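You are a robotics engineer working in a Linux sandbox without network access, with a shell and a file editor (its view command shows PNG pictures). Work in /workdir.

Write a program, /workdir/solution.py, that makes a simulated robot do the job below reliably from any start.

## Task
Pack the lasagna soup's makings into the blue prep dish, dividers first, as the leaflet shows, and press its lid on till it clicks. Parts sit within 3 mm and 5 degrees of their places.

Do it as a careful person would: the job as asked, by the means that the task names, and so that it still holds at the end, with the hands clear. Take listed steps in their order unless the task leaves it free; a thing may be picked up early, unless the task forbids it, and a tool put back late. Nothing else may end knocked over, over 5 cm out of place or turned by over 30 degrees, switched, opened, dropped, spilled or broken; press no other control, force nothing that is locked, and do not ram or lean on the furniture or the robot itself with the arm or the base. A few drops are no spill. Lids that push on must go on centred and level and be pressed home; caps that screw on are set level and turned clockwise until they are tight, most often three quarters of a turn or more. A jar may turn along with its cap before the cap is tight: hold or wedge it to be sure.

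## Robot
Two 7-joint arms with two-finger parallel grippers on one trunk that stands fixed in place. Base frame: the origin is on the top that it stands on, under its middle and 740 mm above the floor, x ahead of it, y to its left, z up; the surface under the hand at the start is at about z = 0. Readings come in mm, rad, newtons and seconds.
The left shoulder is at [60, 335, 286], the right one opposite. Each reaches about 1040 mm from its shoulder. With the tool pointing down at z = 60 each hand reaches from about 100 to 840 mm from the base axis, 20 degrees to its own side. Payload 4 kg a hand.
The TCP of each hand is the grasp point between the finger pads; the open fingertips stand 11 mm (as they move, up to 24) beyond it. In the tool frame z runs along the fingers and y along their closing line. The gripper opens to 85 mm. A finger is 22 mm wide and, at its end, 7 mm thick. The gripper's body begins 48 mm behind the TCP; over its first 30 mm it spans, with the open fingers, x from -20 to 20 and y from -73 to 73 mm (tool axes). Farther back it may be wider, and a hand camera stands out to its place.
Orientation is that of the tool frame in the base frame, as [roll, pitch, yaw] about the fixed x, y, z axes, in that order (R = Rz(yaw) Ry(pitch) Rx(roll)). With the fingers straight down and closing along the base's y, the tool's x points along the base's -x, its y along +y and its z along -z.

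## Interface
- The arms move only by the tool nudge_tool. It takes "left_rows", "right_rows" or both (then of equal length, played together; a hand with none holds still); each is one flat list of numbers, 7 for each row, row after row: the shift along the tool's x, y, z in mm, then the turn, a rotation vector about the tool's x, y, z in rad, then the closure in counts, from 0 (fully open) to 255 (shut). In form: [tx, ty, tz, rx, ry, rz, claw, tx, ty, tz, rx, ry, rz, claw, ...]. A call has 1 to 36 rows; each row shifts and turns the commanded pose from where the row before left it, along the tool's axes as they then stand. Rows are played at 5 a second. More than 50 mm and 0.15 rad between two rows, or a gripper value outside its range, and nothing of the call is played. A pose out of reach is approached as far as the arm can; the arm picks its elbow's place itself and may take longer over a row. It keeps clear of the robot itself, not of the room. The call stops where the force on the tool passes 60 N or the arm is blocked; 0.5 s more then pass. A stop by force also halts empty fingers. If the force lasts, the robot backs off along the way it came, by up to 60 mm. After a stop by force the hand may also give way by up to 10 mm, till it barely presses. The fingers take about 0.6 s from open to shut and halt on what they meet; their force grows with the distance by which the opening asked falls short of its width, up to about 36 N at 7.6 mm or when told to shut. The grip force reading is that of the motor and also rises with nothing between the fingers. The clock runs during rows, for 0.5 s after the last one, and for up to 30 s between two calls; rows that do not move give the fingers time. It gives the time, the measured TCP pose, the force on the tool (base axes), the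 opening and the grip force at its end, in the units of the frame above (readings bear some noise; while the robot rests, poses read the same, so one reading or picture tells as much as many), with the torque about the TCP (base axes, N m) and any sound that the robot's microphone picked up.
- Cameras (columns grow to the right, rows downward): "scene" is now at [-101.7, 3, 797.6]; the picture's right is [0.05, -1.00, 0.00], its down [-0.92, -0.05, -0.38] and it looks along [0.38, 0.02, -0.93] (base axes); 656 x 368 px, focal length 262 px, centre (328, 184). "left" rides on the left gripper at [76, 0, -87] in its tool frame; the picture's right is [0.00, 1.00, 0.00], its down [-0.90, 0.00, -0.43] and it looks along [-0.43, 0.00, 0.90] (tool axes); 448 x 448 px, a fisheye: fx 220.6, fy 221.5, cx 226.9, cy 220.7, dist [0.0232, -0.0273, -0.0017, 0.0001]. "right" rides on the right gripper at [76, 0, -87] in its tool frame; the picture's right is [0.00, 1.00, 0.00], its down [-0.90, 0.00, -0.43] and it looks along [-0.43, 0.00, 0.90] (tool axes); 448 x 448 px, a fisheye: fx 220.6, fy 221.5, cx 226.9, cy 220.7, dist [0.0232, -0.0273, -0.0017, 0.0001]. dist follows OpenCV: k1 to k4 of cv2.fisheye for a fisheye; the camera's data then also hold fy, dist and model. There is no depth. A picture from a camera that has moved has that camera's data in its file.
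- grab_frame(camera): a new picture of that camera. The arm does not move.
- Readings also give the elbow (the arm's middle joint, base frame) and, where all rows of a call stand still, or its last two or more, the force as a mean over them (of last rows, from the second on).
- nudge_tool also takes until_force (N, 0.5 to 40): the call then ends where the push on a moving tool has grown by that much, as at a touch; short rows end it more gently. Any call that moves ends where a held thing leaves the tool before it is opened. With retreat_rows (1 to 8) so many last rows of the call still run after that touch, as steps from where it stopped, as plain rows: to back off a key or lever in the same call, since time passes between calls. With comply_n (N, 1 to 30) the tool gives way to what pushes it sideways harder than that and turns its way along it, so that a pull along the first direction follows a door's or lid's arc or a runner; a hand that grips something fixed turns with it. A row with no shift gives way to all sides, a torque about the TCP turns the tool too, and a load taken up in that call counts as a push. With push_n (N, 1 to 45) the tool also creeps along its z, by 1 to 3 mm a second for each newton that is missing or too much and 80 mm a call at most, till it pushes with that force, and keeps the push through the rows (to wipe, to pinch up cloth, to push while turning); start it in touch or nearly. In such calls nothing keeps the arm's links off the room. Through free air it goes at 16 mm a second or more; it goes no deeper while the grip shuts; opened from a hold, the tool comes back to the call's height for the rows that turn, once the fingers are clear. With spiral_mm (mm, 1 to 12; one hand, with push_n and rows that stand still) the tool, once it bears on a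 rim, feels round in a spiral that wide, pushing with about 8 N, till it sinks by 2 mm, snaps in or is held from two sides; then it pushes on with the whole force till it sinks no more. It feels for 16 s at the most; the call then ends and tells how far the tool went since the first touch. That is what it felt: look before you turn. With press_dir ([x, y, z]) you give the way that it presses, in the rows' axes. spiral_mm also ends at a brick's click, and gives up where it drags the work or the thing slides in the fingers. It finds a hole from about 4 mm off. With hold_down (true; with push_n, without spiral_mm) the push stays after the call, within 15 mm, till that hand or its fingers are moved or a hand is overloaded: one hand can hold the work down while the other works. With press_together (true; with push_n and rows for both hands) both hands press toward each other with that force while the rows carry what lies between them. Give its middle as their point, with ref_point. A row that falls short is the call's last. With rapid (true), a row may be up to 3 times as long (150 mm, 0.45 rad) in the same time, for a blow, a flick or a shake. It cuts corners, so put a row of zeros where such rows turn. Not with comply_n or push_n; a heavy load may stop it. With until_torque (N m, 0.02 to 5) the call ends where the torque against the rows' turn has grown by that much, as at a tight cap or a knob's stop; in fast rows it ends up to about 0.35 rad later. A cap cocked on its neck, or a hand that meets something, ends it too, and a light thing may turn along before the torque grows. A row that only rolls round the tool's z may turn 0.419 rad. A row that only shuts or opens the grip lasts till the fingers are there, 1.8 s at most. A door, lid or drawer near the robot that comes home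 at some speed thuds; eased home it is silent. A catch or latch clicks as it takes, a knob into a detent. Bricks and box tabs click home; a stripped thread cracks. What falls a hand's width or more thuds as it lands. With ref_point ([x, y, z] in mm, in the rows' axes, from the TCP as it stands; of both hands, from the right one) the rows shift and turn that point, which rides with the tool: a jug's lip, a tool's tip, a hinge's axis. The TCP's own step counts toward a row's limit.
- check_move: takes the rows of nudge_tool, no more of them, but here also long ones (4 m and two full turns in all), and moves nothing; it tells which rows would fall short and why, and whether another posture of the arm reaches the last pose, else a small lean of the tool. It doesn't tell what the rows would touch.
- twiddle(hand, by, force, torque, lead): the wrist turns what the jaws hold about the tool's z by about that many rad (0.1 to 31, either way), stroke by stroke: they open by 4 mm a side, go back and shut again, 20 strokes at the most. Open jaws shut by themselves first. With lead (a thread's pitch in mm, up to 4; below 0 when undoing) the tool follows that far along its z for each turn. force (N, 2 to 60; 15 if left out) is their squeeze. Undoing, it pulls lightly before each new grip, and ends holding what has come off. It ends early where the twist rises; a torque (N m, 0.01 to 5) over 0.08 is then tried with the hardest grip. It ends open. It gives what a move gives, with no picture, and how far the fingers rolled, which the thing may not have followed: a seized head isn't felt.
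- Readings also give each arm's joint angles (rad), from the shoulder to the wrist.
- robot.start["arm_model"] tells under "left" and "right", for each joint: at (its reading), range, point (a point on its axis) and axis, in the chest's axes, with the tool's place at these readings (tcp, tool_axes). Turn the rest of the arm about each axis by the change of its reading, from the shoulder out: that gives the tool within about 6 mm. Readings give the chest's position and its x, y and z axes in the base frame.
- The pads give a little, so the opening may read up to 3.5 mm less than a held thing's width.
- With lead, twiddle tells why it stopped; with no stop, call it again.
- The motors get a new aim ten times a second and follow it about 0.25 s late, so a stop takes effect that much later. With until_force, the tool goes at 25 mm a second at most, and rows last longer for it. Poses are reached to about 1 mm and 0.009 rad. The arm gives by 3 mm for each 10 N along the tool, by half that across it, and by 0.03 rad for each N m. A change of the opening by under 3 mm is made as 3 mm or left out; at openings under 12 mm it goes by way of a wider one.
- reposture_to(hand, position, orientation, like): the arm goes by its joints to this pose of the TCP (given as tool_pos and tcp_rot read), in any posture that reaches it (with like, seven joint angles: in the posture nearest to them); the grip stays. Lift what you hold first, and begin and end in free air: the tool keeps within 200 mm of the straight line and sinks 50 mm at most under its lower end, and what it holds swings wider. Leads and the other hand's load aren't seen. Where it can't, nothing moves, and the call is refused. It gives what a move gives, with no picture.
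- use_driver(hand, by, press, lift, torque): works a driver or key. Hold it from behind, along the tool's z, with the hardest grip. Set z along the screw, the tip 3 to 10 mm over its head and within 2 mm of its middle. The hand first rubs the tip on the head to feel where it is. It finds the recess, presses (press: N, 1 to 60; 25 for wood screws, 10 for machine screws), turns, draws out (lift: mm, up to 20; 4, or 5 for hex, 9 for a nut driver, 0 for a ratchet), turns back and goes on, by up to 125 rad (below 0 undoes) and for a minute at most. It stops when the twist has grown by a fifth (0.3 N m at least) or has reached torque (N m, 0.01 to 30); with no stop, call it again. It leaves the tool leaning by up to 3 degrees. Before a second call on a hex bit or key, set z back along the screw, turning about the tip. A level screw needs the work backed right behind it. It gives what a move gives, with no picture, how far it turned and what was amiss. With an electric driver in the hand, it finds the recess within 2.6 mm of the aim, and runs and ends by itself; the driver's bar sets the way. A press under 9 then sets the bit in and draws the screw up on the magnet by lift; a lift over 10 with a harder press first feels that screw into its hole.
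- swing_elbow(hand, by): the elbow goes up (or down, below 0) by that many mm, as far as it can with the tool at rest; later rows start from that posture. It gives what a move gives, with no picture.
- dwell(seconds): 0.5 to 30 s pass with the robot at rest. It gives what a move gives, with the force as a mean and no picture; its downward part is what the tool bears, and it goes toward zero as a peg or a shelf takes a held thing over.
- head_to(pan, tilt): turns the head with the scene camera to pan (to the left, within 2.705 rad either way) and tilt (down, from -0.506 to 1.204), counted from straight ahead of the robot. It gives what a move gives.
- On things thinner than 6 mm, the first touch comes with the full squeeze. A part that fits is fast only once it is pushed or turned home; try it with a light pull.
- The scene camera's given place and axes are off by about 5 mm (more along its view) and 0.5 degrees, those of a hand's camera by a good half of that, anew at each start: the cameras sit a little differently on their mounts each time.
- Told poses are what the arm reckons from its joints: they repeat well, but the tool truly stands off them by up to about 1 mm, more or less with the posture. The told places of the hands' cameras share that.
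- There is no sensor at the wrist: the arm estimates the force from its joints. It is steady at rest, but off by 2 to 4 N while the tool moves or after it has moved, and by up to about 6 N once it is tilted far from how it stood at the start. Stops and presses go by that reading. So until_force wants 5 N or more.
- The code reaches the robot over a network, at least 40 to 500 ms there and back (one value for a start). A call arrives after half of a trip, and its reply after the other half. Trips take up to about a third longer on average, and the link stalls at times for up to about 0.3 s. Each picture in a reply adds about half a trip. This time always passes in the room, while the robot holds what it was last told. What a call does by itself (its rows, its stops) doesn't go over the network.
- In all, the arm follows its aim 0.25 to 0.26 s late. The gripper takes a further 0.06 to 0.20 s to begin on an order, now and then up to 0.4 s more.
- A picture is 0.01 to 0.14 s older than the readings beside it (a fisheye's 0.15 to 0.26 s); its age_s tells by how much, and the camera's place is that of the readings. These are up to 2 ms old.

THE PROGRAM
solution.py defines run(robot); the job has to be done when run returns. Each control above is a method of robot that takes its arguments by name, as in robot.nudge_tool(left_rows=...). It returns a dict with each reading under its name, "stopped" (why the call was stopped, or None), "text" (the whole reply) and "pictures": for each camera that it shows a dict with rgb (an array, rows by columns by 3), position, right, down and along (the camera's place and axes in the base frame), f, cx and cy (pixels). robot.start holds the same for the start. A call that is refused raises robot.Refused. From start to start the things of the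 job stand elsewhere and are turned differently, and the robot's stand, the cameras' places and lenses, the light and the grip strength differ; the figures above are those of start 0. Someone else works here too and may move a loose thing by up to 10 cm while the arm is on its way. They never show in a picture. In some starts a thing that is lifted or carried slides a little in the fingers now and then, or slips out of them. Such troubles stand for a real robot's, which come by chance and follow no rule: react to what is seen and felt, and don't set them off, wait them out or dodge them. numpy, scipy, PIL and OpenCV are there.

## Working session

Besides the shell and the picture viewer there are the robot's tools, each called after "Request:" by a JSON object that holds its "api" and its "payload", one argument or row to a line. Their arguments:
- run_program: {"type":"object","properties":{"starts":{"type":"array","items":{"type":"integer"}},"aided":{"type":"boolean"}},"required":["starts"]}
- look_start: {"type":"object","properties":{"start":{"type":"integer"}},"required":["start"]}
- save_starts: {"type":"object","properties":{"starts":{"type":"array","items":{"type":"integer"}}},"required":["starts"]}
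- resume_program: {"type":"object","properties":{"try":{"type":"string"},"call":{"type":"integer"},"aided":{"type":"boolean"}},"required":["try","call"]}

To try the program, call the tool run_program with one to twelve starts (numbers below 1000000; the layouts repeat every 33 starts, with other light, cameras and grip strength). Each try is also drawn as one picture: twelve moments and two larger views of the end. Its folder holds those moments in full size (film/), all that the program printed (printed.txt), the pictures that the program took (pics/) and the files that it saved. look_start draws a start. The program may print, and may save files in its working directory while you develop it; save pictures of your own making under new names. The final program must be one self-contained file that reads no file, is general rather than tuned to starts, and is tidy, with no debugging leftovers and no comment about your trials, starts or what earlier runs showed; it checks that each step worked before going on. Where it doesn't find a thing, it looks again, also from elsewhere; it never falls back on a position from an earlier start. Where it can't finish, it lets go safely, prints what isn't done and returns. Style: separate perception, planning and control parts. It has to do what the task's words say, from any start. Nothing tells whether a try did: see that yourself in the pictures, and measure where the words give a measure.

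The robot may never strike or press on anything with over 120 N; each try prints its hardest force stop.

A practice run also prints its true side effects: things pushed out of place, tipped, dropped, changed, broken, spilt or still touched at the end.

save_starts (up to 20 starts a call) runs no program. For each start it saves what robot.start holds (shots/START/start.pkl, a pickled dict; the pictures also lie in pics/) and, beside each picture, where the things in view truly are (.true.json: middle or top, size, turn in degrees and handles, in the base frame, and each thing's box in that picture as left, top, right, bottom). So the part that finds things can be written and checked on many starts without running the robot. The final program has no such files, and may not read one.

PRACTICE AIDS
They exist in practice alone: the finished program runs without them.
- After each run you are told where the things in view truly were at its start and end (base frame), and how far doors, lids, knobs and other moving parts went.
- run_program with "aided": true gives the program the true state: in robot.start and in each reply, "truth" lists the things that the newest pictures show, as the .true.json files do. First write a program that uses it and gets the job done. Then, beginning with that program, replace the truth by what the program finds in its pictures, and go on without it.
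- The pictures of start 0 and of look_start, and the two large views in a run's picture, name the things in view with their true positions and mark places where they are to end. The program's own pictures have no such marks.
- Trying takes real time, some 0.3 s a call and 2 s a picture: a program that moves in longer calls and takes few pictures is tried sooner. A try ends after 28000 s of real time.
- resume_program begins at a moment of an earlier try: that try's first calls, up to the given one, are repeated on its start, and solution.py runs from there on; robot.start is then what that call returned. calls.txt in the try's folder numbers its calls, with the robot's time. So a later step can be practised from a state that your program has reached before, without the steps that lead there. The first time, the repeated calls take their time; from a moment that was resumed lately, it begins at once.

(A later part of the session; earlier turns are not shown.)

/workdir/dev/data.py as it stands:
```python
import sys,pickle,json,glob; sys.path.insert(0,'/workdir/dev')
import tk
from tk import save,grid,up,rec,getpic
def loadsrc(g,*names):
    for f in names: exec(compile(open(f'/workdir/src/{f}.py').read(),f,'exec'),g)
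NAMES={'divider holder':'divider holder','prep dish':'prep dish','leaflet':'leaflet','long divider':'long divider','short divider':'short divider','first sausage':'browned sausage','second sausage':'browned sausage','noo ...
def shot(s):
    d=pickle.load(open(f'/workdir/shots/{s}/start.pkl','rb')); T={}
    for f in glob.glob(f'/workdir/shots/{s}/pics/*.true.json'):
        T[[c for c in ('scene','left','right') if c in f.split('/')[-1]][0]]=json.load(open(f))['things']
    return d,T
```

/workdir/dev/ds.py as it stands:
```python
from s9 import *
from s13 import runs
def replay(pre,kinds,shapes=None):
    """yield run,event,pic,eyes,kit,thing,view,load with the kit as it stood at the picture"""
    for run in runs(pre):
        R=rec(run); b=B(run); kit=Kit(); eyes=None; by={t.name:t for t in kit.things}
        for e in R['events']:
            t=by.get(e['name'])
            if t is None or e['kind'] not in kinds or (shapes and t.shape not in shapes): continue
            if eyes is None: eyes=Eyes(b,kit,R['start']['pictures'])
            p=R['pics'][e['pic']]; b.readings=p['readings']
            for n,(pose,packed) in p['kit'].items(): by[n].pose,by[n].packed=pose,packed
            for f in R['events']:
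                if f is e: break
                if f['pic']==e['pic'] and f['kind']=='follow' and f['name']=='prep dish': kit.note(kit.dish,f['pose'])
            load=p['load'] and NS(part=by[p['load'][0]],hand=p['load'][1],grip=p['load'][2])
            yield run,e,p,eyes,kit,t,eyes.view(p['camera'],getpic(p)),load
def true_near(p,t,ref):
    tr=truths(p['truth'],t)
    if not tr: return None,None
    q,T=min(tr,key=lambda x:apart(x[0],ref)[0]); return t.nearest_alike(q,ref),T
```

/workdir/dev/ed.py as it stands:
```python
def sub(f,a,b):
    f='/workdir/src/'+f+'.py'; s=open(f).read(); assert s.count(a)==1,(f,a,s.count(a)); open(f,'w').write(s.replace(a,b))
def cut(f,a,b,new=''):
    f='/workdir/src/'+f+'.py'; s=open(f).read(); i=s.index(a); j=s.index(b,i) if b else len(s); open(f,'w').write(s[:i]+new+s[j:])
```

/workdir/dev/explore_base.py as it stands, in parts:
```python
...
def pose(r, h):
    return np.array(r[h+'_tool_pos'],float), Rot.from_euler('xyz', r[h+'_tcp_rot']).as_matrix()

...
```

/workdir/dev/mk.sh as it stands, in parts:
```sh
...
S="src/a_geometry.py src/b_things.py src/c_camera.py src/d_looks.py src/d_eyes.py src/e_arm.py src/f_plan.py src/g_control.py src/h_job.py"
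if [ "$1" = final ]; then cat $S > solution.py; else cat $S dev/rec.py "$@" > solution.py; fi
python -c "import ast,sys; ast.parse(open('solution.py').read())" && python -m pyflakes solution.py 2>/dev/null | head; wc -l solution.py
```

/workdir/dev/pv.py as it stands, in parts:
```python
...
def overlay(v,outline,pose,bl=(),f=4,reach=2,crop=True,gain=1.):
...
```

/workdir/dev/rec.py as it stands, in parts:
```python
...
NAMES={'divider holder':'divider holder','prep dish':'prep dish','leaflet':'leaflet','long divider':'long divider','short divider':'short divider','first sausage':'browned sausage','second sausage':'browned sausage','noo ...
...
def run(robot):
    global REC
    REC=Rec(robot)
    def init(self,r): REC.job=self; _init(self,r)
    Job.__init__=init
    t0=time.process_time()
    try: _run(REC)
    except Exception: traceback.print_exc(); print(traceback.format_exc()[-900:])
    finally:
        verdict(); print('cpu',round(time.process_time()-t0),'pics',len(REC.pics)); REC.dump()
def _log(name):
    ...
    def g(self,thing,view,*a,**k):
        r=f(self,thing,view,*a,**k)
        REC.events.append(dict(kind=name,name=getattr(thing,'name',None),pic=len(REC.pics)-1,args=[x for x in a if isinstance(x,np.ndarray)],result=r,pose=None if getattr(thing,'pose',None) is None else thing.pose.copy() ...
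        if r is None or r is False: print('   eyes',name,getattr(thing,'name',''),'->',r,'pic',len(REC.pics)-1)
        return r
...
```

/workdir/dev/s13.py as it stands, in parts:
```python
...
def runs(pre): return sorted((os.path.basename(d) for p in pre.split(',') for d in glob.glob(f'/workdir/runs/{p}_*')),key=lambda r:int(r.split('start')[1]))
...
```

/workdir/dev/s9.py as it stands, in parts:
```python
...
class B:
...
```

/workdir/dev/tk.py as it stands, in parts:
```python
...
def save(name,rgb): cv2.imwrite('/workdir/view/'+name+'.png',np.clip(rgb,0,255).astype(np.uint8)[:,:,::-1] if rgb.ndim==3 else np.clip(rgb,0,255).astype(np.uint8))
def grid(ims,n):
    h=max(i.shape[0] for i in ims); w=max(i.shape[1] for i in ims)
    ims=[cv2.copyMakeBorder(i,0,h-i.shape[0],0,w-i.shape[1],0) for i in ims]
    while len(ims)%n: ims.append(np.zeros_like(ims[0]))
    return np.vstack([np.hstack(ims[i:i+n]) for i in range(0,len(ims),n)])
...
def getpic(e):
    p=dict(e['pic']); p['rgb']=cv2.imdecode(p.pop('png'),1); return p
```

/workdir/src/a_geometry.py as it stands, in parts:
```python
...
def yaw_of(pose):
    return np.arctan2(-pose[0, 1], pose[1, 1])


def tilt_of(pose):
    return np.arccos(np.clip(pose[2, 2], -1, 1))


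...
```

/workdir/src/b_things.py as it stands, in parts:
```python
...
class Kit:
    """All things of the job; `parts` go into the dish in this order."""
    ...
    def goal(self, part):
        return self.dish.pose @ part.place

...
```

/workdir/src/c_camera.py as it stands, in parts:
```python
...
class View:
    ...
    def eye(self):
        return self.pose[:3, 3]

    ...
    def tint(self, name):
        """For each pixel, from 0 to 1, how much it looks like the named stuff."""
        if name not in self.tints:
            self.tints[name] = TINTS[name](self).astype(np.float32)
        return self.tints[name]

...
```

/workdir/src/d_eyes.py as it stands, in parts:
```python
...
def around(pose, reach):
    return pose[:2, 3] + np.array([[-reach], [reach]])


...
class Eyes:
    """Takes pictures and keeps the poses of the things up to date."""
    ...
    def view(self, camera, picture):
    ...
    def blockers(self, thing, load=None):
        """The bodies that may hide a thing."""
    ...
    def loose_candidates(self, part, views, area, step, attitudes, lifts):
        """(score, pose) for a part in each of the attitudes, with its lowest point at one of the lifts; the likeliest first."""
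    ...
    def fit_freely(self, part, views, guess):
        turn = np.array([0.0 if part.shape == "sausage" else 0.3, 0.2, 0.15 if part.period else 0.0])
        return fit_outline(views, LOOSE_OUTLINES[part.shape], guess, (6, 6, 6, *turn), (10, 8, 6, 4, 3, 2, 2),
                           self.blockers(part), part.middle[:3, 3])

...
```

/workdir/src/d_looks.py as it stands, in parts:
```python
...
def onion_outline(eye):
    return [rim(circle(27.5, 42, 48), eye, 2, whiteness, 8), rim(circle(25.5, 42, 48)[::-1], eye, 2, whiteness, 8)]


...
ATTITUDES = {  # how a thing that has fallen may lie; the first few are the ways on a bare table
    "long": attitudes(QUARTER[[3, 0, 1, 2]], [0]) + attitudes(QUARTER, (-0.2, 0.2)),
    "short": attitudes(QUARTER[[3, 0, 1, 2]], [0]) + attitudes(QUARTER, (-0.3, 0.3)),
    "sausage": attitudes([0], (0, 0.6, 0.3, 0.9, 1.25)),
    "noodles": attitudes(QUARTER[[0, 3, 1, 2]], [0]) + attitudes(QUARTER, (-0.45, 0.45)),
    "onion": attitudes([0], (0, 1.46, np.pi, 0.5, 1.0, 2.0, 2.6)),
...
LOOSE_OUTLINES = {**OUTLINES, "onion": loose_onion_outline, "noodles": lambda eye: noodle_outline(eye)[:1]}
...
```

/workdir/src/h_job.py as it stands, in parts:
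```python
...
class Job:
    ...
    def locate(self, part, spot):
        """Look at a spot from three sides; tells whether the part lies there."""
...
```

Request:
{"api": "run_program", "payload": {
  "starts": [34,35,36,38],
  "aided": true
}}

```text
start 34: the program ran to its end; ended at 331 s after 224 calls; force stops 0; side effects: none; picture: runs/040_start34/film.png
truly, at the start (base frame, mm): prep dish middle [302.0, -6.0, 29.0], turned 147.0 degrees; long divider middle [220.0, -315.0, 30.0], turned -56.0 degrees; short divider middle [180.0, -342.0, 30.0], turned -56.0 degrees; browned sausage middle [448.0, 303.0, 19.0], turned -105.0 degrees; browned sausage middle [495.0, 287.0, 19.0], turned -110.0 degrees; lasagna noodle bundle middle [194.0, 181.0, 13.0], turned -165.0 degrees; onion tub middle [287.0, 313.0, 21.0], turned -45.0 degrees; spinach tub middle [495.0, 105.0, 21.0], turned 161.0 degrees; dish lid middle [387.0, -335.0, 17.0], turned 90.0 degrees; leaflet middle [680.0, -62.0, 133.0], turned -91.0 degrees; oblong plate middle [472.0, 295.0, 6.0], turned -108.0 degrees; divider holder middle [200.0, -329.0, 10.0], turned -56.0 degrees
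truly, at the end (base frame, mm): prep dish middle [304.0, -8.0, 29.0], turned 147.0 degrees; long divider middle [304.0, -8.0, 30.0], turned 147.0 degrees; short divider middle [279.0, 9.0, 30.0], turned -123.0 degrees; browned sausage middle [307.0, -74.0, 20.0], turned 147.0 degrees; browned sausage middle [324.0, -47.0, 20.0], turned 147.0 degrees; lasagna noodle bundle middle [356.0, 3.0, 19.0], turned 146.0 degrees; onion tub middle [339.0, 389.0, 21.0], turned -53.0 degrees; spinach tub middle [495.0, 105.0, 21.0], turned 161.0 degrees; dish lid middle [387.0, -335.0, 17.0], turned 90.0 degrees; oblong plate middle [472.0, 295.0, 6.0], turned -108.0 degrees
~~~~^^^^^^
  File "solution.py", line 2184, in _find
    _rest(self,t); print('  > found',where(self,t),'pic',len(REC.pics)-1)
    ~~~~~^^^^^^^^
  File "solution.py", line 1742, in find
    if self.locate(part, spot):
       ~~~~~~~~~~~^^^^^^^^^^^^
  File "solution.py", line 1751, in locate
    pose = self.eyes.locate(part, views, spot) if len(views) > 1 else None
           ~~~~~~~~~~~~~~~~^^^^^^^^^^^^^^^^^^^
  File "solution.py", line 2155, in g
    r=f(self,thing,view,*a,**k)
  File "solution.py", line 986, in locate
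    fits = [(score, self.fit_freely(part, views, pose)) for score, pose in options[:8] if score > 0.15]
                    ~~~~~~~~~~~~~~~^^^^^^^^^^^^^^^^^^^
  File "solution.py", line 997, in fit_freely
    return fit_outline(views, LOOSE_OUTLINES[part.shape], guess, (6, 6, 6, *turn), (10, 8, 6, 4, 3, 2, 2),
                       self.blockers(part), part.middle[:3, 3])
  File "solution.py", line 582, in fit_outline
    for stroke in outline(moved(inverse(place(params)), view.eye)):
                  ~~~~~~~^^^^^^^^^^^^^^^^^^^^^^^^^^^^^^^^^^^^^^^^^
  File "solution.py", line 776, in loose_onion_outline
    return [contour(TUB_HULL, eye, 2, whiteness, 6)] + onion_outline(eye)[1:] * (eye[2] > 90)
                                                       ~~~~~~~~~~~~~~~~~~~~~~~^~~~~~~~~~~~~~~
TypeError: can't multiply sequence by non-int of type 'numpy.bool'
lution.py", line 986, in locate
    fits = [(score, self.fit_freely(part, views, pose)) for score, pose in options[:8] if score > 0.15]
                    ~~~~~~~~~~~~~~~^^^^^^^^^^^^^^^^^^^
  File "solution.py", line 997, in fit_freely
    return fit_outline(views, LOOSE_OUTLINES[part.shape], guess, (6, 6, 6, *turn), (10, 8, 6, 4, 3, 2, 2),
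                       self.blockers(part), part.middle[:3, 3])
  File "solution.py", line 582, in fit_outline
    for stroke in outline(moved(inverse(place(params)), view.eye)):
                  ~~~~~~~^^^^^^^^^^^^^^^^^^^^^^^^^^^^^^^^^^^^^^^^^
  File "solution.py", line 776, in loose_onion_outline
    return [contour(TUB_HULL, eye, 2, whiteness, 6)] + onion_outline(eye)[1:] * (eye[2] > 90)
                                                       ~~~~~~~~~~~~~~~~~~~~~~~^~~~~~~~~~~~~~~
TypeError: can't multiply sequence by non-int of type 'numpy.bool'

TRUE long(0.0,0.0,0|0,0) shor(-0.6,-0.2,0|0,0) saus(-0.5,-0.3,0|0,0) saus(-0.0,-0.2,0|0,0) nood(0.4,0.5,0|-1,0) onio(359.8,-191.7,-6|0,0) spin(-231.5,4.1,-6|0,0) lid(-247.7,229.0,-50|-57,0)
cpu 25 pics 48

start 35: the program ran to its end; ended at 733 s after 441 calls; force stops 0; side effects: none; picture: runs/040_start35/film.png
truly, at the start (base frame, mm): prep dish middle [332.0, 135.0, 29.0], turned 3.0 degrees; long divider middle [231.0, -149.0, 30.0], turned -80.0 degrees; short divider middle [183.0, -157.0, 30.0], turned -80.0 degrees; browned sausage middle [467.0, 461.0, 19.0], turned -87.0 degrees; browned sausage middle [517.0, 461.0, 19.0], turned -92.0 degrees; lasagna noodle bundle middle [250.0, 445.0, 13.0], turned -48.0 degrees; onion tub middle [362.0, 325.0, 21.0], turned 37.0 degrees; spinach tub middle [480.0, 278.0, 21.0], turned 145.0 degrees; dish lid middle [557.0, -257.0, 17.0], turned -167.0 degrees; divider holder middle [207.0, -153.0, 10.0], turned -80.0 degrees; oblong plate middle [492.0, 461.0, 6.0], turned -90.0 degrees; leaflet middle [671.0, 101.0, 133.0], turned -81.0 degrees
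truly, at the end (base frame, mm): prep dish middle [331.0, 134.0, 29.0], turned 3.0 degrees; long divider middle [331.0, 134.0, 30.0], turned 3.0 degrees; short divider middle [361.0, 135.0, 30.0], turned -87.0 degrees; browned sausage middle [292.0, 154.0, 20.0], turned -177.0 degrees; browned sausage middle [291.0, 186.0, 20.0], turned -177.0 degrees; lasagna noodle bundle middle [296.0, 95.0, 19.0], turned 2.0 degrees; onion tub middle [392.0, 269.0, 21.0], turned 28.0 degrees; spinach tub middle [480.0, 278.0, 21.0], turned 145.0 degrees; dish lid middle [557.0, -257.0, 17.0], turned -167.0 degrees; divider holder middle [217.0, -151.0, 10.0], turned -80.0 degrees; leaflet middle [671.0, 101.0, 133.0], turned -81.0 degrees
~~~~~~~~~^^^^^^
  File "solution.py", line 2184, in _find
    _rest(self,t); print('  > found',where(self,t),'pic',len(REC.pics)-1)
    ~~~~~^^^^^^^^
  File "solution.py", line 1742, in find
    if self.locate(part, spot):
       ~~~~~~~~~~~^^^^^^^^^^^^
  File "solution.py", line 1751, in locate
    pose = self.eyes.locate(part, views, spot) if len(views) > 1 else None
           ~~~~~~~~~~~~~~~~^^^^^^^^^^^^^^^^^^^
  File "solution.py", line 2155, in g
    r=f(self,thing,view,*a,**k)
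  File "solution.py", line 986, in locate
    fits = [(score, self.fit_freely(part, views, pose)) for score, pose in options[:8] if score > 0.15]
                    ~~~~~~~~~~~~~~~^^^^^^^^^^^^^^^^^^^
  File "solution.py", line 997, in fit_freely
    return fit_outline(views, LOOSE_OUTLINES[part.shape], guess, (6, 6, 6, *turn), (10, 8, 6, 4, 3, 2, 2),
                       self.blockers(part), part.middle[:3, 3])
  File "solution.py", line 582, in fit_outline
    for stroke in outline(moved(inverse(place(params)), view.eye)):
                  ~~~~~~~^^^^^^^^^^^^^^^^^^^^^^^^^^^^^^^^^^^^^^^^^
  File "solution.py", line 776, in loose_onion_outline
    return [contour(TUB_HULL, eye, 2, whiteness, 6)] + onion_outline(eye)[1:] * (eye[2] > 90)
                                                       ~~~~~~~~~~~~~~~~~~~~~~~^~~~~~~~~~~~~~~
TypeError: can't multiply sequence by non-int of type 'numpy.bool'
lution.py", line 986, in locate
    fits = [(score, self.fit_freely(part, views, pose)) for score, pose in options[:8] if score > 0.15]
                    ~~~~~~~~~~~~~~~^^^^^^^^^^^^^^^^^^^
  File "solution.py", line 997, in fit_freely
    return fit_outline(views, LOOSE_OUTLINES[part.shape], guess, (6, 6, 6, *turn), (10, 8, 6, 4, 3, 2, 2),
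                       self.blockers(part), part.middle[:3, 3])
  File "solution.py", line 582, in fit_outline
    for stroke in outline(moved(inverse(place(params)), view.eye)):
                  ~~~~~~~^^^^^^^^^^^^^^^^^^^^^^^^^^^^^^^^^^^^^^^^^
  File "solution.py", line 776, in loose_onion_outline
    return [contour(TUB_HULL, eye, 2, whiteness, 6)] + onion_outline(eye)[1:] * (eye[2] > 90)
                                                       ~~~~~~~~~~~~~~~~~~~~~~~^~~~~~~~~~~~~~~
TypeError: can't multiply sequence by non-int of type 'numpy.bool'

TRUE long(0.0,0.0,0|0,0) shor(-0.6,-0.0,0|0,0) saus(0.8,0.0,-6|0,36) saus(0.1,0.0,0|0,0) nood(1.0,0.9,0|-1,0) onio(-66.2,66.2,-6|0,0) spin(185.5,60.6,-6|0,0) lid(205.2,-402.3,-50|10,0)
cpu 59 pics 81

start 36: the program ran to its end; ended at 428 s after 235 calls; force stops 0; side effects: none; picture: runs/040_start36/film.png
truly, at the start (base frame, mm): prep dish middle [398.0, 46.0, 29.0], turned -84.0 degrees; long divider middle [192.0, -186.0, 30.0], turned -120.0 degrees; short divider middle [150.0, -162.0, 30.0], turned -120.0 degrees; browned sausage middle [470.0, 367.0, 19.0], turned -79.0 degrees; browned sausage middle [519.0, 374.0, 19.0], turned -84.0 degrees; lasagna noodle bundle middle [310.0, 255.0, 13.0], turned 180.0 degrees; onion tub middle [168.0, 342.0, 21.0], turned 54.0 degrees; spinach tub middle [246.0, -8.0, 21.0], turned 153.0 degrees; dish lid middle [469.0, -362.0, 17.0], turned -172.0 degrees; leaflet middle [673.0, 30.0, 133.0], turned -82.0 degrees; oblong plate middle [495.0, 370.0, 6.0], turned -82.0 degrees; divider holder middle [171.0, -174.0, 10.0], turned -120.0 degrees
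truly, at the end (base frame, mm): prep dish middle [399.0, 45.0, 29.0], turned -84.0 degrees; long divider middle [399.0, 45.0, 30.0], turned -84.0 degrees; short divider middle [403.0, 15.0, 30.0], turned -174.0 degrees; browned sausage middle [449.0, 88.0, 20.0], turned -84.0 degrees; browned sausage middle [416.0, 85.0, 20.0], turned -84.0 degrees; lasagna noodle bundle middle [358.0, 78.0, 19.0], turned 96.0 degrees; onion tub middle [261.0, 228.0, 21.0], turned 75.0 degrees; spinach tub middle [246.0, -8.0, 21.0], turned 153.0 degrees; dish lid middle [469.0, -362.0, 17.0], turned -172.0 degrees; divider holder middle [171.0, -174.0, 10.0], turned -120.0 degrees; oblong plate middle [495.0, 370.0, 6.0], turned -82.0 degrees
~~~~^^^^^^
  File "solution.py", line 2184, in _find
    _rest(self,t); print('  > found',where(self,t),'pic',len(REC.pics)-1)
    ~~~~~^^^^^^^^
  File "solution.py", line 1742, in find
    if self.locate(part, spot):
       ~~~~~~~~~~~^^^^^^^^^^^^
  File "solution.py", line 1751, in locate
    pose = self.eyes.locate(part, views, spot) if len(views) > 1 else None
           ~~~~~~~~~~~~~~~~^^^^^^^^^^^^^^^^^^^
  File "solution.py", line 2155, in g
    r=f(self,thing,view,*a,**k)
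  File "solution.py", line 986, in locate
    fits = [(score, self.fit_freely(part, views, pose)) for score, pose in options[:8] if score > 0.15]
                    ~~~~~~~~~~~~~~~^^^^^^^^^^^^^^^^^^^
  File "solution.py", line 997, in fit_freely
    return fit_outline(views, LOOSE_OUTLINES[part.shape], guess, (6, 6, 6, *turn), (10, 8, 6, 4, 3, 2, 2),
                       self.blockers(part), part.middle[:3, 3])
  File "solution.py", line 582, in fit_outline
    for stroke in outline(moved(inverse(place(params)), view.eye)):
                  ~~~~~~~^^^^^^^^^^^^^^^^^^^^^^^^^^^^^^^^^^^^^^^^^
  File "solution.py", line 776, in loose_onion_outline
    return [contour(TUB_HULL, eye, 2, whiteness, 6)] + onion_outline(eye)[1:] * (eye[2] > 90)
                                                       ~~~~~~~~~~~~~~~~~~~~~~~^~~~~~~~~~~~~~~
TypeError: can't multiply sequence by non-int of type 'numpy.bool'
lution.py", line 986, in locate
    fits = [(score, self.fit_freely(part, views, pose)) for score, pose in options[:8] if score > 0.15]
                    ~~~~~~~~~~~~~~~^^^^^^^^^^^^^^^^^^^
  File "solution.py", line 997, in fit_freely
    return fit_outline(views, LOOSE_OUTLINES[part.shape], guess, (6, 6, 6, *turn), (10, 8, 6, 4, 3, 2, 2),
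                       self.blockers(part), part.middle[:3, 3])
  File "solution.py", line 582, in fit_outline
    for stroke in outline(moved(inverse(place(params)), view.eye)):
                  ~~~~~~~^^^^^^^^^^^^^^^^^^^^^^^^^^^^^^^^^^^^^^^^^
  File "solution.py", line 776, in loose_onion_outline
    return [contour(TUB_HULL, eye, 2, whiteness, 6)] + onion_outline(eye)[1:] * (eye[2] > 90)
                                                       ~~~~~~~~~~~~~~~~~~~~~~~^~~~~~~~~~~~~~~
TypeError: can't multiply sequence by non-int of type 'numpy.bool'

TRUE long(-0.0,0.0,0|0,0) shor(0.8,-0.3,0|0,0) saus(0.5,0.2,-4|0,108) saus(-0.0,-0.9,0|0,0) nood(0.9,0.7,0|0,0) onio(-76.6,-297.4,-6|0,0) spin(-106.8,-62.5,-6|0,0) lid(412.1,27.1,-50|-88,0)
cpu 23 pics 45

start 38: the program ran to its end; ended at 321 s after 198 calls; force stops 0; side effects: none; picture: runs/040_start38/film.png
truly, at the start (base frame, mm): prep dish middle [408.0, -68.0, 29.0], turned -76.0 degrees; long divider middle [176.0, -206.0, 30.0], turned -77.0 degrees; short divider middle [129.0, -217.0, 30.0], turned -77.0 degrees; browned sausage middle [466.0, 272.0, 19.0], turned -83.0 degrees; browned sausage middle [515.0, 275.0, 19.0], turned -88.0 degrees; lasagna noodle bundle middle [227.0, 308.0, 13.0], turned -138.0 degrees; onion tub middle [232.0, -16.0, 21.0], turned 80.0 degrees; spinach tub middle [105.0, 141.0, 21.0], turned 56.0 degrees; dish lid middle [382.0, -376.0, 17.0], turned 115.0 degrees; leaflet middle [679.0, -98.0, 133.0], turned -80.0 degrees; oblong plate middle [490.0, 273.0, 6.0], turned -86.0 degrees; divider holder middle [153.0, -212.0, 10.0], turned -77.0 degrees
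truly, at the end (base frame, mm): prep dish middle [408.0, -68.0, 29.0], turned -76.0 degrees; long divider middle [409.0, -68.0, 30.0], turned -76.0 degrees; short divider middle [129.0, -217.0, 30.0], turned -77.0 degrees; browned sausage middle [466.0, 272.0, 19.0], turned -83.0 degrees; browned sausage middle [515.0, 275.0, 19.0], turned -88.0 degrees; lasagna noodle bundle middle [227.0, 308.0, 13.0], turned -138.0 degrees; onion tub middle [232.0, -16.0, 21.0], turned 80.0 degrees; spinach tub middle [105.0, 141.0, 21.0], turned 56.0 degrees; dish lid middle [382.0, -376.0, 17.0], turned 115.0 degrees; leaflet middle [679.0, -98.0, 133.0], turned -80.0 degrees; divider holder middle [153.0, -212.0, 10.0], turned -77.0 degrees; oblong plate middle [490.0, 273.0, 6.0], turned -86.0 degrees
by [24. 24.] yaw 0 wall 0 call 77
long divider: no hand gets there
  > found long divider at [ 609. -119.    2.] tilt 90 (true [-200.   51.   28.] tilt 0) pic 21
  > rescue long divider at [ 609. -119.    2.] tilt 90 (true [-200.   51.   28.] tilt 0) call 92
  > drag long divider by [-0. -0.] yaw 0 wall 0 call 92
long divider: no hand gets there
  > found long divider at [600. -64.  37.] tilt 59 (true [-191.   -4.   -7.] tilt 0) pic 25
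  > rescue long divider at [600. -64.  37.] tilt 59 (true [-191.   -4.   -7.] tilt 0) call 105
  > drag long divider by [24. 24.] yaw 0 wall 0 call 105
long divider: no hand gets there
  > found long divider at [ 606. -107.   15.] tilt 62 (true [-197.   39.   15.] tilt 0) pic 29
  > rescue long divider at [ 606. -107.   15.] tilt 62 (true [-197.   39.   15.] tilt 0) call 118
  > drag long divider by [24. 24.] yaw -0 wall 0 call 118
long divider: no hand gets there
  > found long divider at [603. -97.  15.] tilt 119 (true [-194.   29.   15.] tilt 0) pic 33
  > rescue long divider at [603. -97.  15.] tilt 119 (true [-194.   29.   15.] tilt 0) call 131
  > drag long divider by [24. 24.] yaw 0 wall 0 call 131
long divider: no hand gets there
   eyes locate long divider -> None pic 37
  > found long divider at [592. -17.  29.] tilt 58 (true [-183.  -51.    1.] tilt 0) pic 40
  > rescue long divider at [592. -17.  29.] tilt 58 (true [-183.  -51.    1.] tilt 0) call 157
  > drag long divider by [-24. -24.] yaw -0 wall 0 call 157
long divider: no hand gets there
  > found long divider at [605. -84.   2.] tilt 90 (true [-196.   16.   28.] tilt 0) pic 44
  > rescue long divider at [605. -84.   2.] tilt 90 (true [-196.   16.   28.] tilt 0) call 170
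  > drag long divider by [0. 0.] yaw 0 wall 0 call 170
long divider: no hand gets there
   eyes locate long divider -> None pic 48
  > found long divider at [604. -84.   2.] tilt 90 (true [-195.   16.   28.] tilt 0) pic 51
  > rescue long divider at [604. -84.   2.] tilt 90 (true [-195.   16.   28.] tilt 0) call 195
  > drag long divider by [0. 0.] yaw 0 wall 0 call 195
long divider: no hand gets there
Not finished: too many setbacks with the long divider. Not in place: long divider, short divider, first sausage, second sausage, noodle bundle, onion tub, spinach tub, lid.
TRUE long(0.2,1.0,0|0,0) shor(-306.8,-47.1,0|89,0) saus(-277.9,84.5,-1|-7,0) saus(-277.9,116.5,-1|-7,0) nood(-370.6,-46.7,-6|-62,0) onio(24.9,-252.6,-6|0,0) spin(-388.6,98.0,-6|0,0) lid(292.6,-99.7,-50|11,0)
cpu 57 pics 52
```

```bash
cd /workdir; python - <<'E'
import sys; sys.path.insert(0,'dev')
from ed import *
sub('d_looks','onion_outline(eye)[1:] * (eye[2] > 90)','(onion_outline(eye)[1:] if eye[2] > 90 else [])')
s=open('dev/rec.py').read().replace("traceback.print_exc(); print(traceback.format_exc()[-900:])","print(traceback.format_exc()[-500:])"); open('dev/rec.py','w').write(s)
E
for s in 34 35 36; do echo == $s; grep -v "^  File\|^    \|^$" runs/040_start$s/printed.txt | head -24 | cut -c1-170; done; echo; head -20 runs/040_start38/printed.txt | cut -c1-170
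```

```text
== 34
   heard thud call 80
  DROP first sausage at dish [ -45. -136.  135.] call 83
first sausage: induced
  > found first sausage at [417.  83.  14.] tilt 0 (true [ 0. -0.  0.] tilt 0) pic 19
noodle bundle: it is not in the fingers
  > found noodle bundle at [189. 188.  13.] tilt 0 (true [0. 1. 0.] tilt 0) pic 35
   eyes measure onion tub -> None pic 42
   eyes follow onion tub -> False pic 43
Traceback (most recent call last):
TypeError: can't multiply sequence by non-int of type 'numpy.bool'
lution.py", line 986, in locate
TypeError: can't multiply sequence by non-int of type 'numpy.bool'
TRUE long(0.0,0.0,0|0,0) shor(-0.6,-0.2,0|0,0) saus(-0.5,-0.3,0|0,0) saus(-0.0,-0.2,0|0,0) nood(0.4,0.5,0|-1,0) onio(359.8,-191.7,-6|0,0) spin(-231.5,4.1,-6|0,0) lid(-247
cpu 25 pics 48
== 35
long divider: it is not in the fingers
  > found long divider at [ 228. -148.   30.] tilt 0 (true [ 3. -1.  0.] tilt 0) pic 7
long divider: it is not in the fingers
  > found long divider at [ 232. -143.   30.] tilt 0 (true [ 0. -1.  0.] tilt 6) pic 13
long divider: it is not in the fingers
  > found long divider at [ 273. -138.   12.] tilt 117 (true [1. 0. 0.] tilt 115) pic 19
  > rescue long divider at [ 273. -138.   12.] tilt 117 (true [1. 0. 0.] tilt 115) call 90
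  > drag long divider by [-0. 21.] yaw 0 wall 0 call 90
long divider: there was no room for the fingers
  > found long divider at [ 277. -139.    2.] tilt 90 (true [ 1. -0.  0.] tilt 90) pic 23
  > rescue long divider at [ 277. -139.    2.] tilt 90 (true [ 1. -0.  0.] tilt 90) call 111
  > hand_over 1.6 call 117
   refused reposture_to it found no way there; nothing moved
  DROP long divider at dish [  79. -136.  187.] call 133
long divider: induced
  > found long divider at [421.  -8.  37.] tilt 90 (true [ 1. -0.  0.] tilt 91) pic 27
  > rescue long divider at [421.  -8.  37.] tilt 90 (true [ 1. -0.  0.] tilt 91) call 148
  > hand_over 1.6 call 154
  > rescue short divider at [ 192. -155.   30.] tilt 0 (true [-2. -1.  0.] tilt 7) call 213
  > hand_over 0.0 call 220
first sausage: the left arm was stopped on its way (stopped (left hand): the held thing left the tool; the commanded pose is now the measured one)
  > found first sausage at [388. 249.  14.] tilt 0 (true [ 1. -0.  0.] tilt 36) pic 48
  > rescue first sausage at [388. 249.  14.] tilt 0 (true [ 1. -0.  0.] tilt 36) call 263
   heard thud call 311
== 36
first sausage: it is not in the fingers
  > found first sausage at [450. 362.  19.] tilt 0 (true [1. 1. 0.] tilt 108) pic 17
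   heard thud call 101
  DROP first sausage at dish [-197.   98.  136.] call 104
first sausage: induced
  > found first sausage at [473. 250.  21.] tilt 12 (true [ 1.  1. -1.] tilt 108) pic 23
  > rescue first sausage at [473. 250.  21.] tilt 12 (true [ 1.  1. -1.] tilt 108) call 119
  DROP onion tub at dish [-225.  -80.  132.] call 219
onion tub: induced
Traceback (most recent call last):
TypeError: can't multiply sequence by non-int of type 'numpy.bool'
lution.py", line 986, in locate
TypeError: can't multiply sequence by non-int of type 'numpy.bool'
TRUE long(-0.0,0.0,0|0,0) shor(0.8,-0.3,0|0,0) saus(0.5,0.2,-4|0,108) saus(-0.0,-0.9,0|0,0) nood(0.9,0.7,0|0,0) onio(-76.6,-297.4,-6|0,0) spin(-106.8,-62.5,-6|0,0) lid(41
cpu 23 pics 45

  DROP long divider at dish [  0.   0. 135.] call 23
long divider: induced
   eyes locate long divider -> None pic 7
  > found long divider at [602. -82.  12.] tilt 113 (true [-193.   14.   18.] tilt 0) pic 10
  > rescue long divider at [602. -82.  12.] tilt 113 (true [-193.   14.   18.] tilt 0) call 52
  > drag long divider by [-24. -24.] yaw 0 wall 0 call 52
long divider: no hand gets there
   eyes locate long divider -> None pic 14
  > found long divider at [586. -12.  27.] tilt 44 (true [-177.  -56.    3.] tilt 0) pic 17
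  > rescue long divider at [586. -12.  27.] tilt 44 (true [-177.  -56.    3.] tilt 0) call 77
  > drag long divider by [24. 24.] yaw 0 wall 0 call 77
long divider: no hand gets there
  > found long divider at [ 609. -119.    2.] tilt 90 (true [-200.   51.   28.] tilt 0) pic 21
  > rescue long divider at [ 609. -119.    2.] tilt 90 (true [-200.   51.   28.] tilt 0) call 92
  > drag long divider by [-0. -0.] yaw 0 wall 0 call 92
long divider: no hand gets there
  > found long divider at [600. -64.  37.] tilt 59 (true [-191.   -4.   -7.] tilt 0) pic 25
  > rescue long divider at [600. -64.  37.] tilt 59 (true [-191.   -4.   -7.] tilt 0) call 105
  > drag long divider by [24. 24.] yaw 0 wall 0 call 105
long divider: no hand gets there
```

```bash
cd /workdir; python - <<'E'
s=open('dev/rec.py').read()
s=s.replace("pic=len(REC.pics)-1,args=","pic=len(REC.pics)-1,nv=len(view) if isinstance(view,list) else 1,state={t.name:(None if t.pose is None else t.pose.copy(),t.packed,t.lost,t.sided) for t in self.kit.things},args=")
open('dev/rec.py','w').write(s)
E
cat dev/pv.py | head -60; cat > dev/loc.py <<'E'
from ds import *
loadsrc(globals(),'f_plan')
def cases(pres,shapes=None):
    for run in [r for pre in pres for r in runs(pre)]:
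        R=rec(run); b=B(run); kit=Kit(); eyes=None; by={t.name:t for t in kit.things}
        for e in R['events']:
            t=by.get(e['name'])
            if e['kind']!='locate' or (shapes and t.shape not in shapes): continue
            if eyes is None: eyes=Eyes(b,kit,R['start']['pictures'])
            views=[]
            for p in R['pics'][e['pic']-e.get('nv',3)+1:e['pic']+1]:
                b.readings=p['readings']; views.append(eyes.view(p['camera'],getpic(p)))
            for n,(pose,packed,*r) in e.get('state',p['kit']).items(): by[n].pose,by[n].packed,by[n].lost=pose,packed,bool(r and r[0])
            T=[x for x in p['truth'] if x['name']==NAMES[t.name]]
            yield run,e,eyes,kit,t,views,e['args'][0],T
def miss(t,pose,T):
    c=(pose@t.middle)[:3,3]
    if not T: return 999,0,0
    x=min(T,key=lambda x:np.linalg.norm(x['centre']-c)); return np.linalg.norm(x['centre']-c),np.degrees(tilt_of(pose)),x['tilt']
if __name__=='__main__':
    for run,e,eyes,kit,t,views,spot,T in cases(sys.argv[1].split(','),sys.argv[2:]):
        t0=time.time(); r=eyes.locate(t,views,spot); dt=time.time()-t0
        d=min([np.linalg.norm(np.array(x['centre'])[:2]-spot[:2,3]) for x in T] or [999])
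        if r is None: print(run,e['pic'],t.shape,'off spot %.0f'%d,'None','%.0fs'%dt)
        else: print(run,e['pic'],t.shape,'off spot %.0f'%d,'merit %.2f'%r[0],'err %.1f tilt %.0f/%.0f'%miss(t,r[1],T),'%.0fs'%dt)
E
```

```text
from data import *
import time
loadsrc(globals(),'a_geometry','b_things','c_camera','d_looks','e_arm')
np.set_printoptions(precision=2,suppress=True,linewidth=200)
a=0.445; M0=np.eye(4); M0[:3,:3]=np.column_stack([[0,1,0],[-np.cos(a),0,-np.sin(a)],[-np.sin(a),0,np.cos(a)]]); M0[:3,3]=[76.3,0,-87.3]
RUNS=['018_start0','018_start8']+[f'024_start{s}' for s in range(100,106)]
def toolof(r,h): return pose_of(r[h+'_tool_pos'],Rotation.from_euler('xyz',r[h+'_tcp_rot']).as_rotvec())
def armsof(st):
    chest=pose_of(st['chest position'],rotvec_of(np.array(st['chest axes']).T)); return {h:Arm(st['arm_model'][h],chest) for h in HANDS}
def parts(arms,r,cam):
    out=list(TRUNK[:1])+([] if cam=='scene' else TRUNK[1:])
    for h in HANDS:
        t,j,_=arms[h].forward(np.array(r[h+'_joint angles'])); out+=[arms[h].pedestal]
        if h==cam: out+=[s.at(toolof(r,h)) for s in gripper_solids(r[h+'_finger_gap'])]
        else: out+=[Rod(*l) for l in links(j[0])]+[Rod(j[0,6],t[0,:3,3],50)]
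    return out
def truths(T,thing):
    return [(flat_pose(t['centre'][0],t['centre'][1],t['centre'][2]-thing.size[2]/2,np.radians(t['yaw'])),t) for t in T or [] if t['name']==NAMES[thing.name]]
loadsrc(globals(),'d_eyes')
_M={}
def mounts(run):
    R=rec(run)
    if run not in _M: _M[run]={h:measure_mount(R['start']['pictures'][h],R['start'][h+'_finger_gap']) for h in HANDS},armsof(R['start'])
    return _M[run]
def getview(run,i):
    R=rec(run); p=R['pics'][i]; h=p['camera']; r=p['readings']; mo,arms=mounts(run)
    if h=='scene': return View(getpic(p),None,parts(arms,r,h))
    T=toolof(r,h); return View(getpic(p),T@mo[h],parts(arms,r,h),T)
def overlay(v,outline,pose,bl=(),f=4,reach=2,crop=True,gain=1.):
    im=up(255*(v.rgb*gain/255).clip(0,1)**.8,f).clip(0,255).astype(np.uint8).copy(); U=[]
    for st in outline(moved(inverse(pose),v.eye)):
        ok=v.sees(moved(pose,st.points),bl)
        if not ok.any(): continue
        st=kept(st,ok); fo,n,w=find_edges(v,pose,st,reach); uv=v.project(moved(pose,st.points)); U.append(uv)
        for a,b,k in zip(uv,fo,w):
            cv2.circle(im,tuple(np.int32((a+.5)*f-.5)),1,(255,0,0),-1)
            if k>0: cv2.circle(im,tuple(np.int32((b+.5)*f-.5)),1,(0,255,0),-1)
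    if crop and U:
        U=np.vstack(U); lo=np.maximum((U.min(0)-8)*f,0).astype(int); hi=((U.max(0)+8)*f).astype(int); im=im[lo[1]:hi[1],lo[0]:hi[0]]
    return im
def loadbodies(run,i,kit):
    p=rec(run)['pics'][i]
    if not p['load']: return []
    t=[t for t in kit.things if t.name==p['load'][0]][0]; return t.bodies(toolof(p['readings'],p['load'][1])@inverse(p['load'][2]))
```

```bash
cd /workdir/dev; python - <<'E'
from loc import *
for run,e,eyes,kit,t,views,spot,T in cases(['040_start38']):
    print(spot[:3,3],kit.dish.pose[:3,3],np.degrees(yaw_of(kit.dish.pose)))
    opts=eyes.loose_candidates(t, views, around(spot, 50), 4, ATTITUDES[t.shape], (3.0, 18.0, 36.0, 54.0))
    for s,p in opts[:6]+[(0,kit.goal(t))]:
        f=eyes.fit_freely(t,views,p); print(round(s,2),np.round(miss(t,p,T)),round(f.support,2),round(f.seen,2),np.round(miss(t,f.pose,T),1))
    ims=[overlay(v,LOOSE_OUTLINES[t.shape],f.pose,eyes.blockers(t),f=1,crop=False,gain=1.) for v in views]+[np.dstack([v.tint('white')*255]*3).astype(np.uint8) for v in views]
    save('a',grid(ims,3)); break
E
```

```text
(no output)
```

View /workdir/view/a.png

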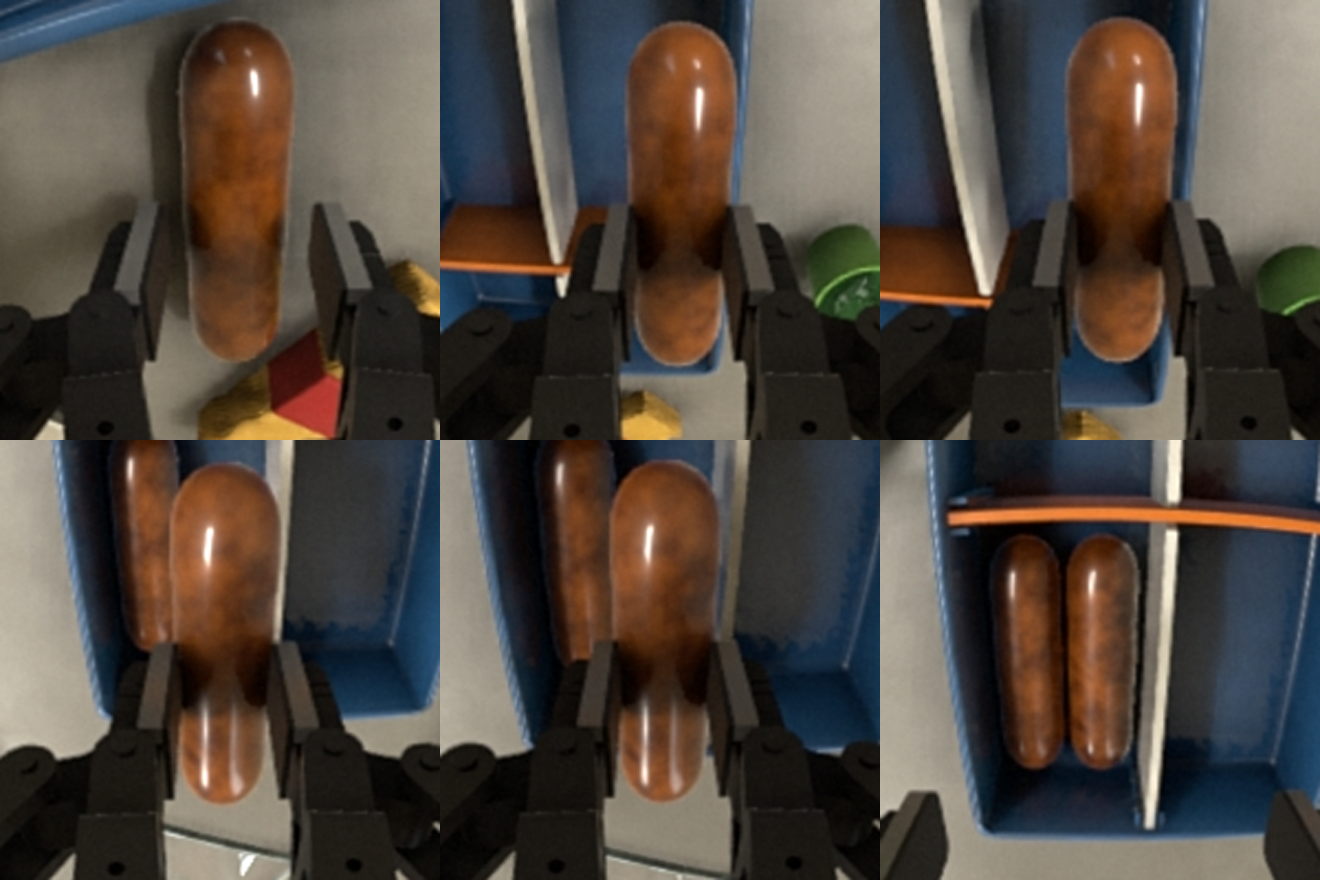

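```bash
cd /workdir/dev; grep -n "def runs" -A2 s13.py; sed -i 's#^def runs(pre):.*#def runs(pre): return sorted([d for d in os.listdir("/workdir/runs") if (d==pre or d.startswith(pre+"_")) and os.path.exists(f"/workdir/runs/{d}/rec.pkl")],key=lambda d:int(d.split("start")[1]))#' s13.py; head -5 s13.py; grep -n "import" data.py | head -3; python - <<'E'
from loc import *
for run,e,eyes,kit,t,views,spot,T in cases(['040_start38']):
    print(spot[:3,3],kit.dish.pose[:3,3],np.degrees(yaw_of(kit.dish.pose)))
    opts=eyes.loose_candidates(t, views, around(spot, 50), 4, ATTITUDES[t.shape], (3.0, 18.0, 36.0, 54.0))
    for s,p in opts[:6]+[(0,kit.goal(t))]:
        f=eyes.fit_freely(t,views,p); print(round(s,2),np.round(miss(t,p,T)),round(f.support,2),round(f.seen,2),np.round(miss(t,f.pose,T),1))
    ims=[overlay(v,LOOSE_OUTLINES[t.shape],f.pose,eyes.blockers(t),f=1,crop=False,gain=1.) for v in views]+[np.dstack([v.tint('white')*255]*3).astype(np.uint8) for v in views]
    save('a',grid(ims,3)); break
E
```

```text
4:def runs(pre): return sorted((os.path.basename(d) for p in pre.split(',') for d in glob.glob(f'/workdir/runs/{p}_*')),key=lambda r:int(r.split('start')[1]))
5-if __name__=='__main__':
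6-  for name in sys.argv[2:]:
from pv import *
import os
kit=Kit(); by={t.name:t for t in kit.things}
def runs(pre): return sorted([d for d in os.listdir("/workdir/runs") if (d==pre or d.startswith(pre+"_")) and os.path.exists(f"/workdir/runs/{d}/rec.pkl")],key=lambda d:int(d.split("start")[1]))
if __name__=='__main__':
1:import sys,pickle,json,glob; sys.path.insert(0,'/workdir/dev')
2:import tk
3:from tk import save,grid,up,rec,getpic
[666. 154.   0.] [407.68 -68.15   0.  ] -76.29534793609851
0.25 [328.  32.   0.] 0.2 0.81 [332.3  29.9   0. ]
0.25 [312.  32.   0.] 0.1 0.89 [313.8  20.4   0. ]
0.25 [280.  32.   0.] 0.2 0.78 [286.9  34.3   0. ]
0.25 [309.  32.   0.] 0.13 0.71 [300.2  45.    0. ]
0.25 [342.  32.   0.] 0.22 1.0 [323.4  32.6   0. ]
0.24 [350.  30.   0.] 0.21 0.82 [349.1  53.4   0. ]
0 [1. 0. 0.] 0.88 0.52 [3.9 0.  0. ]
```

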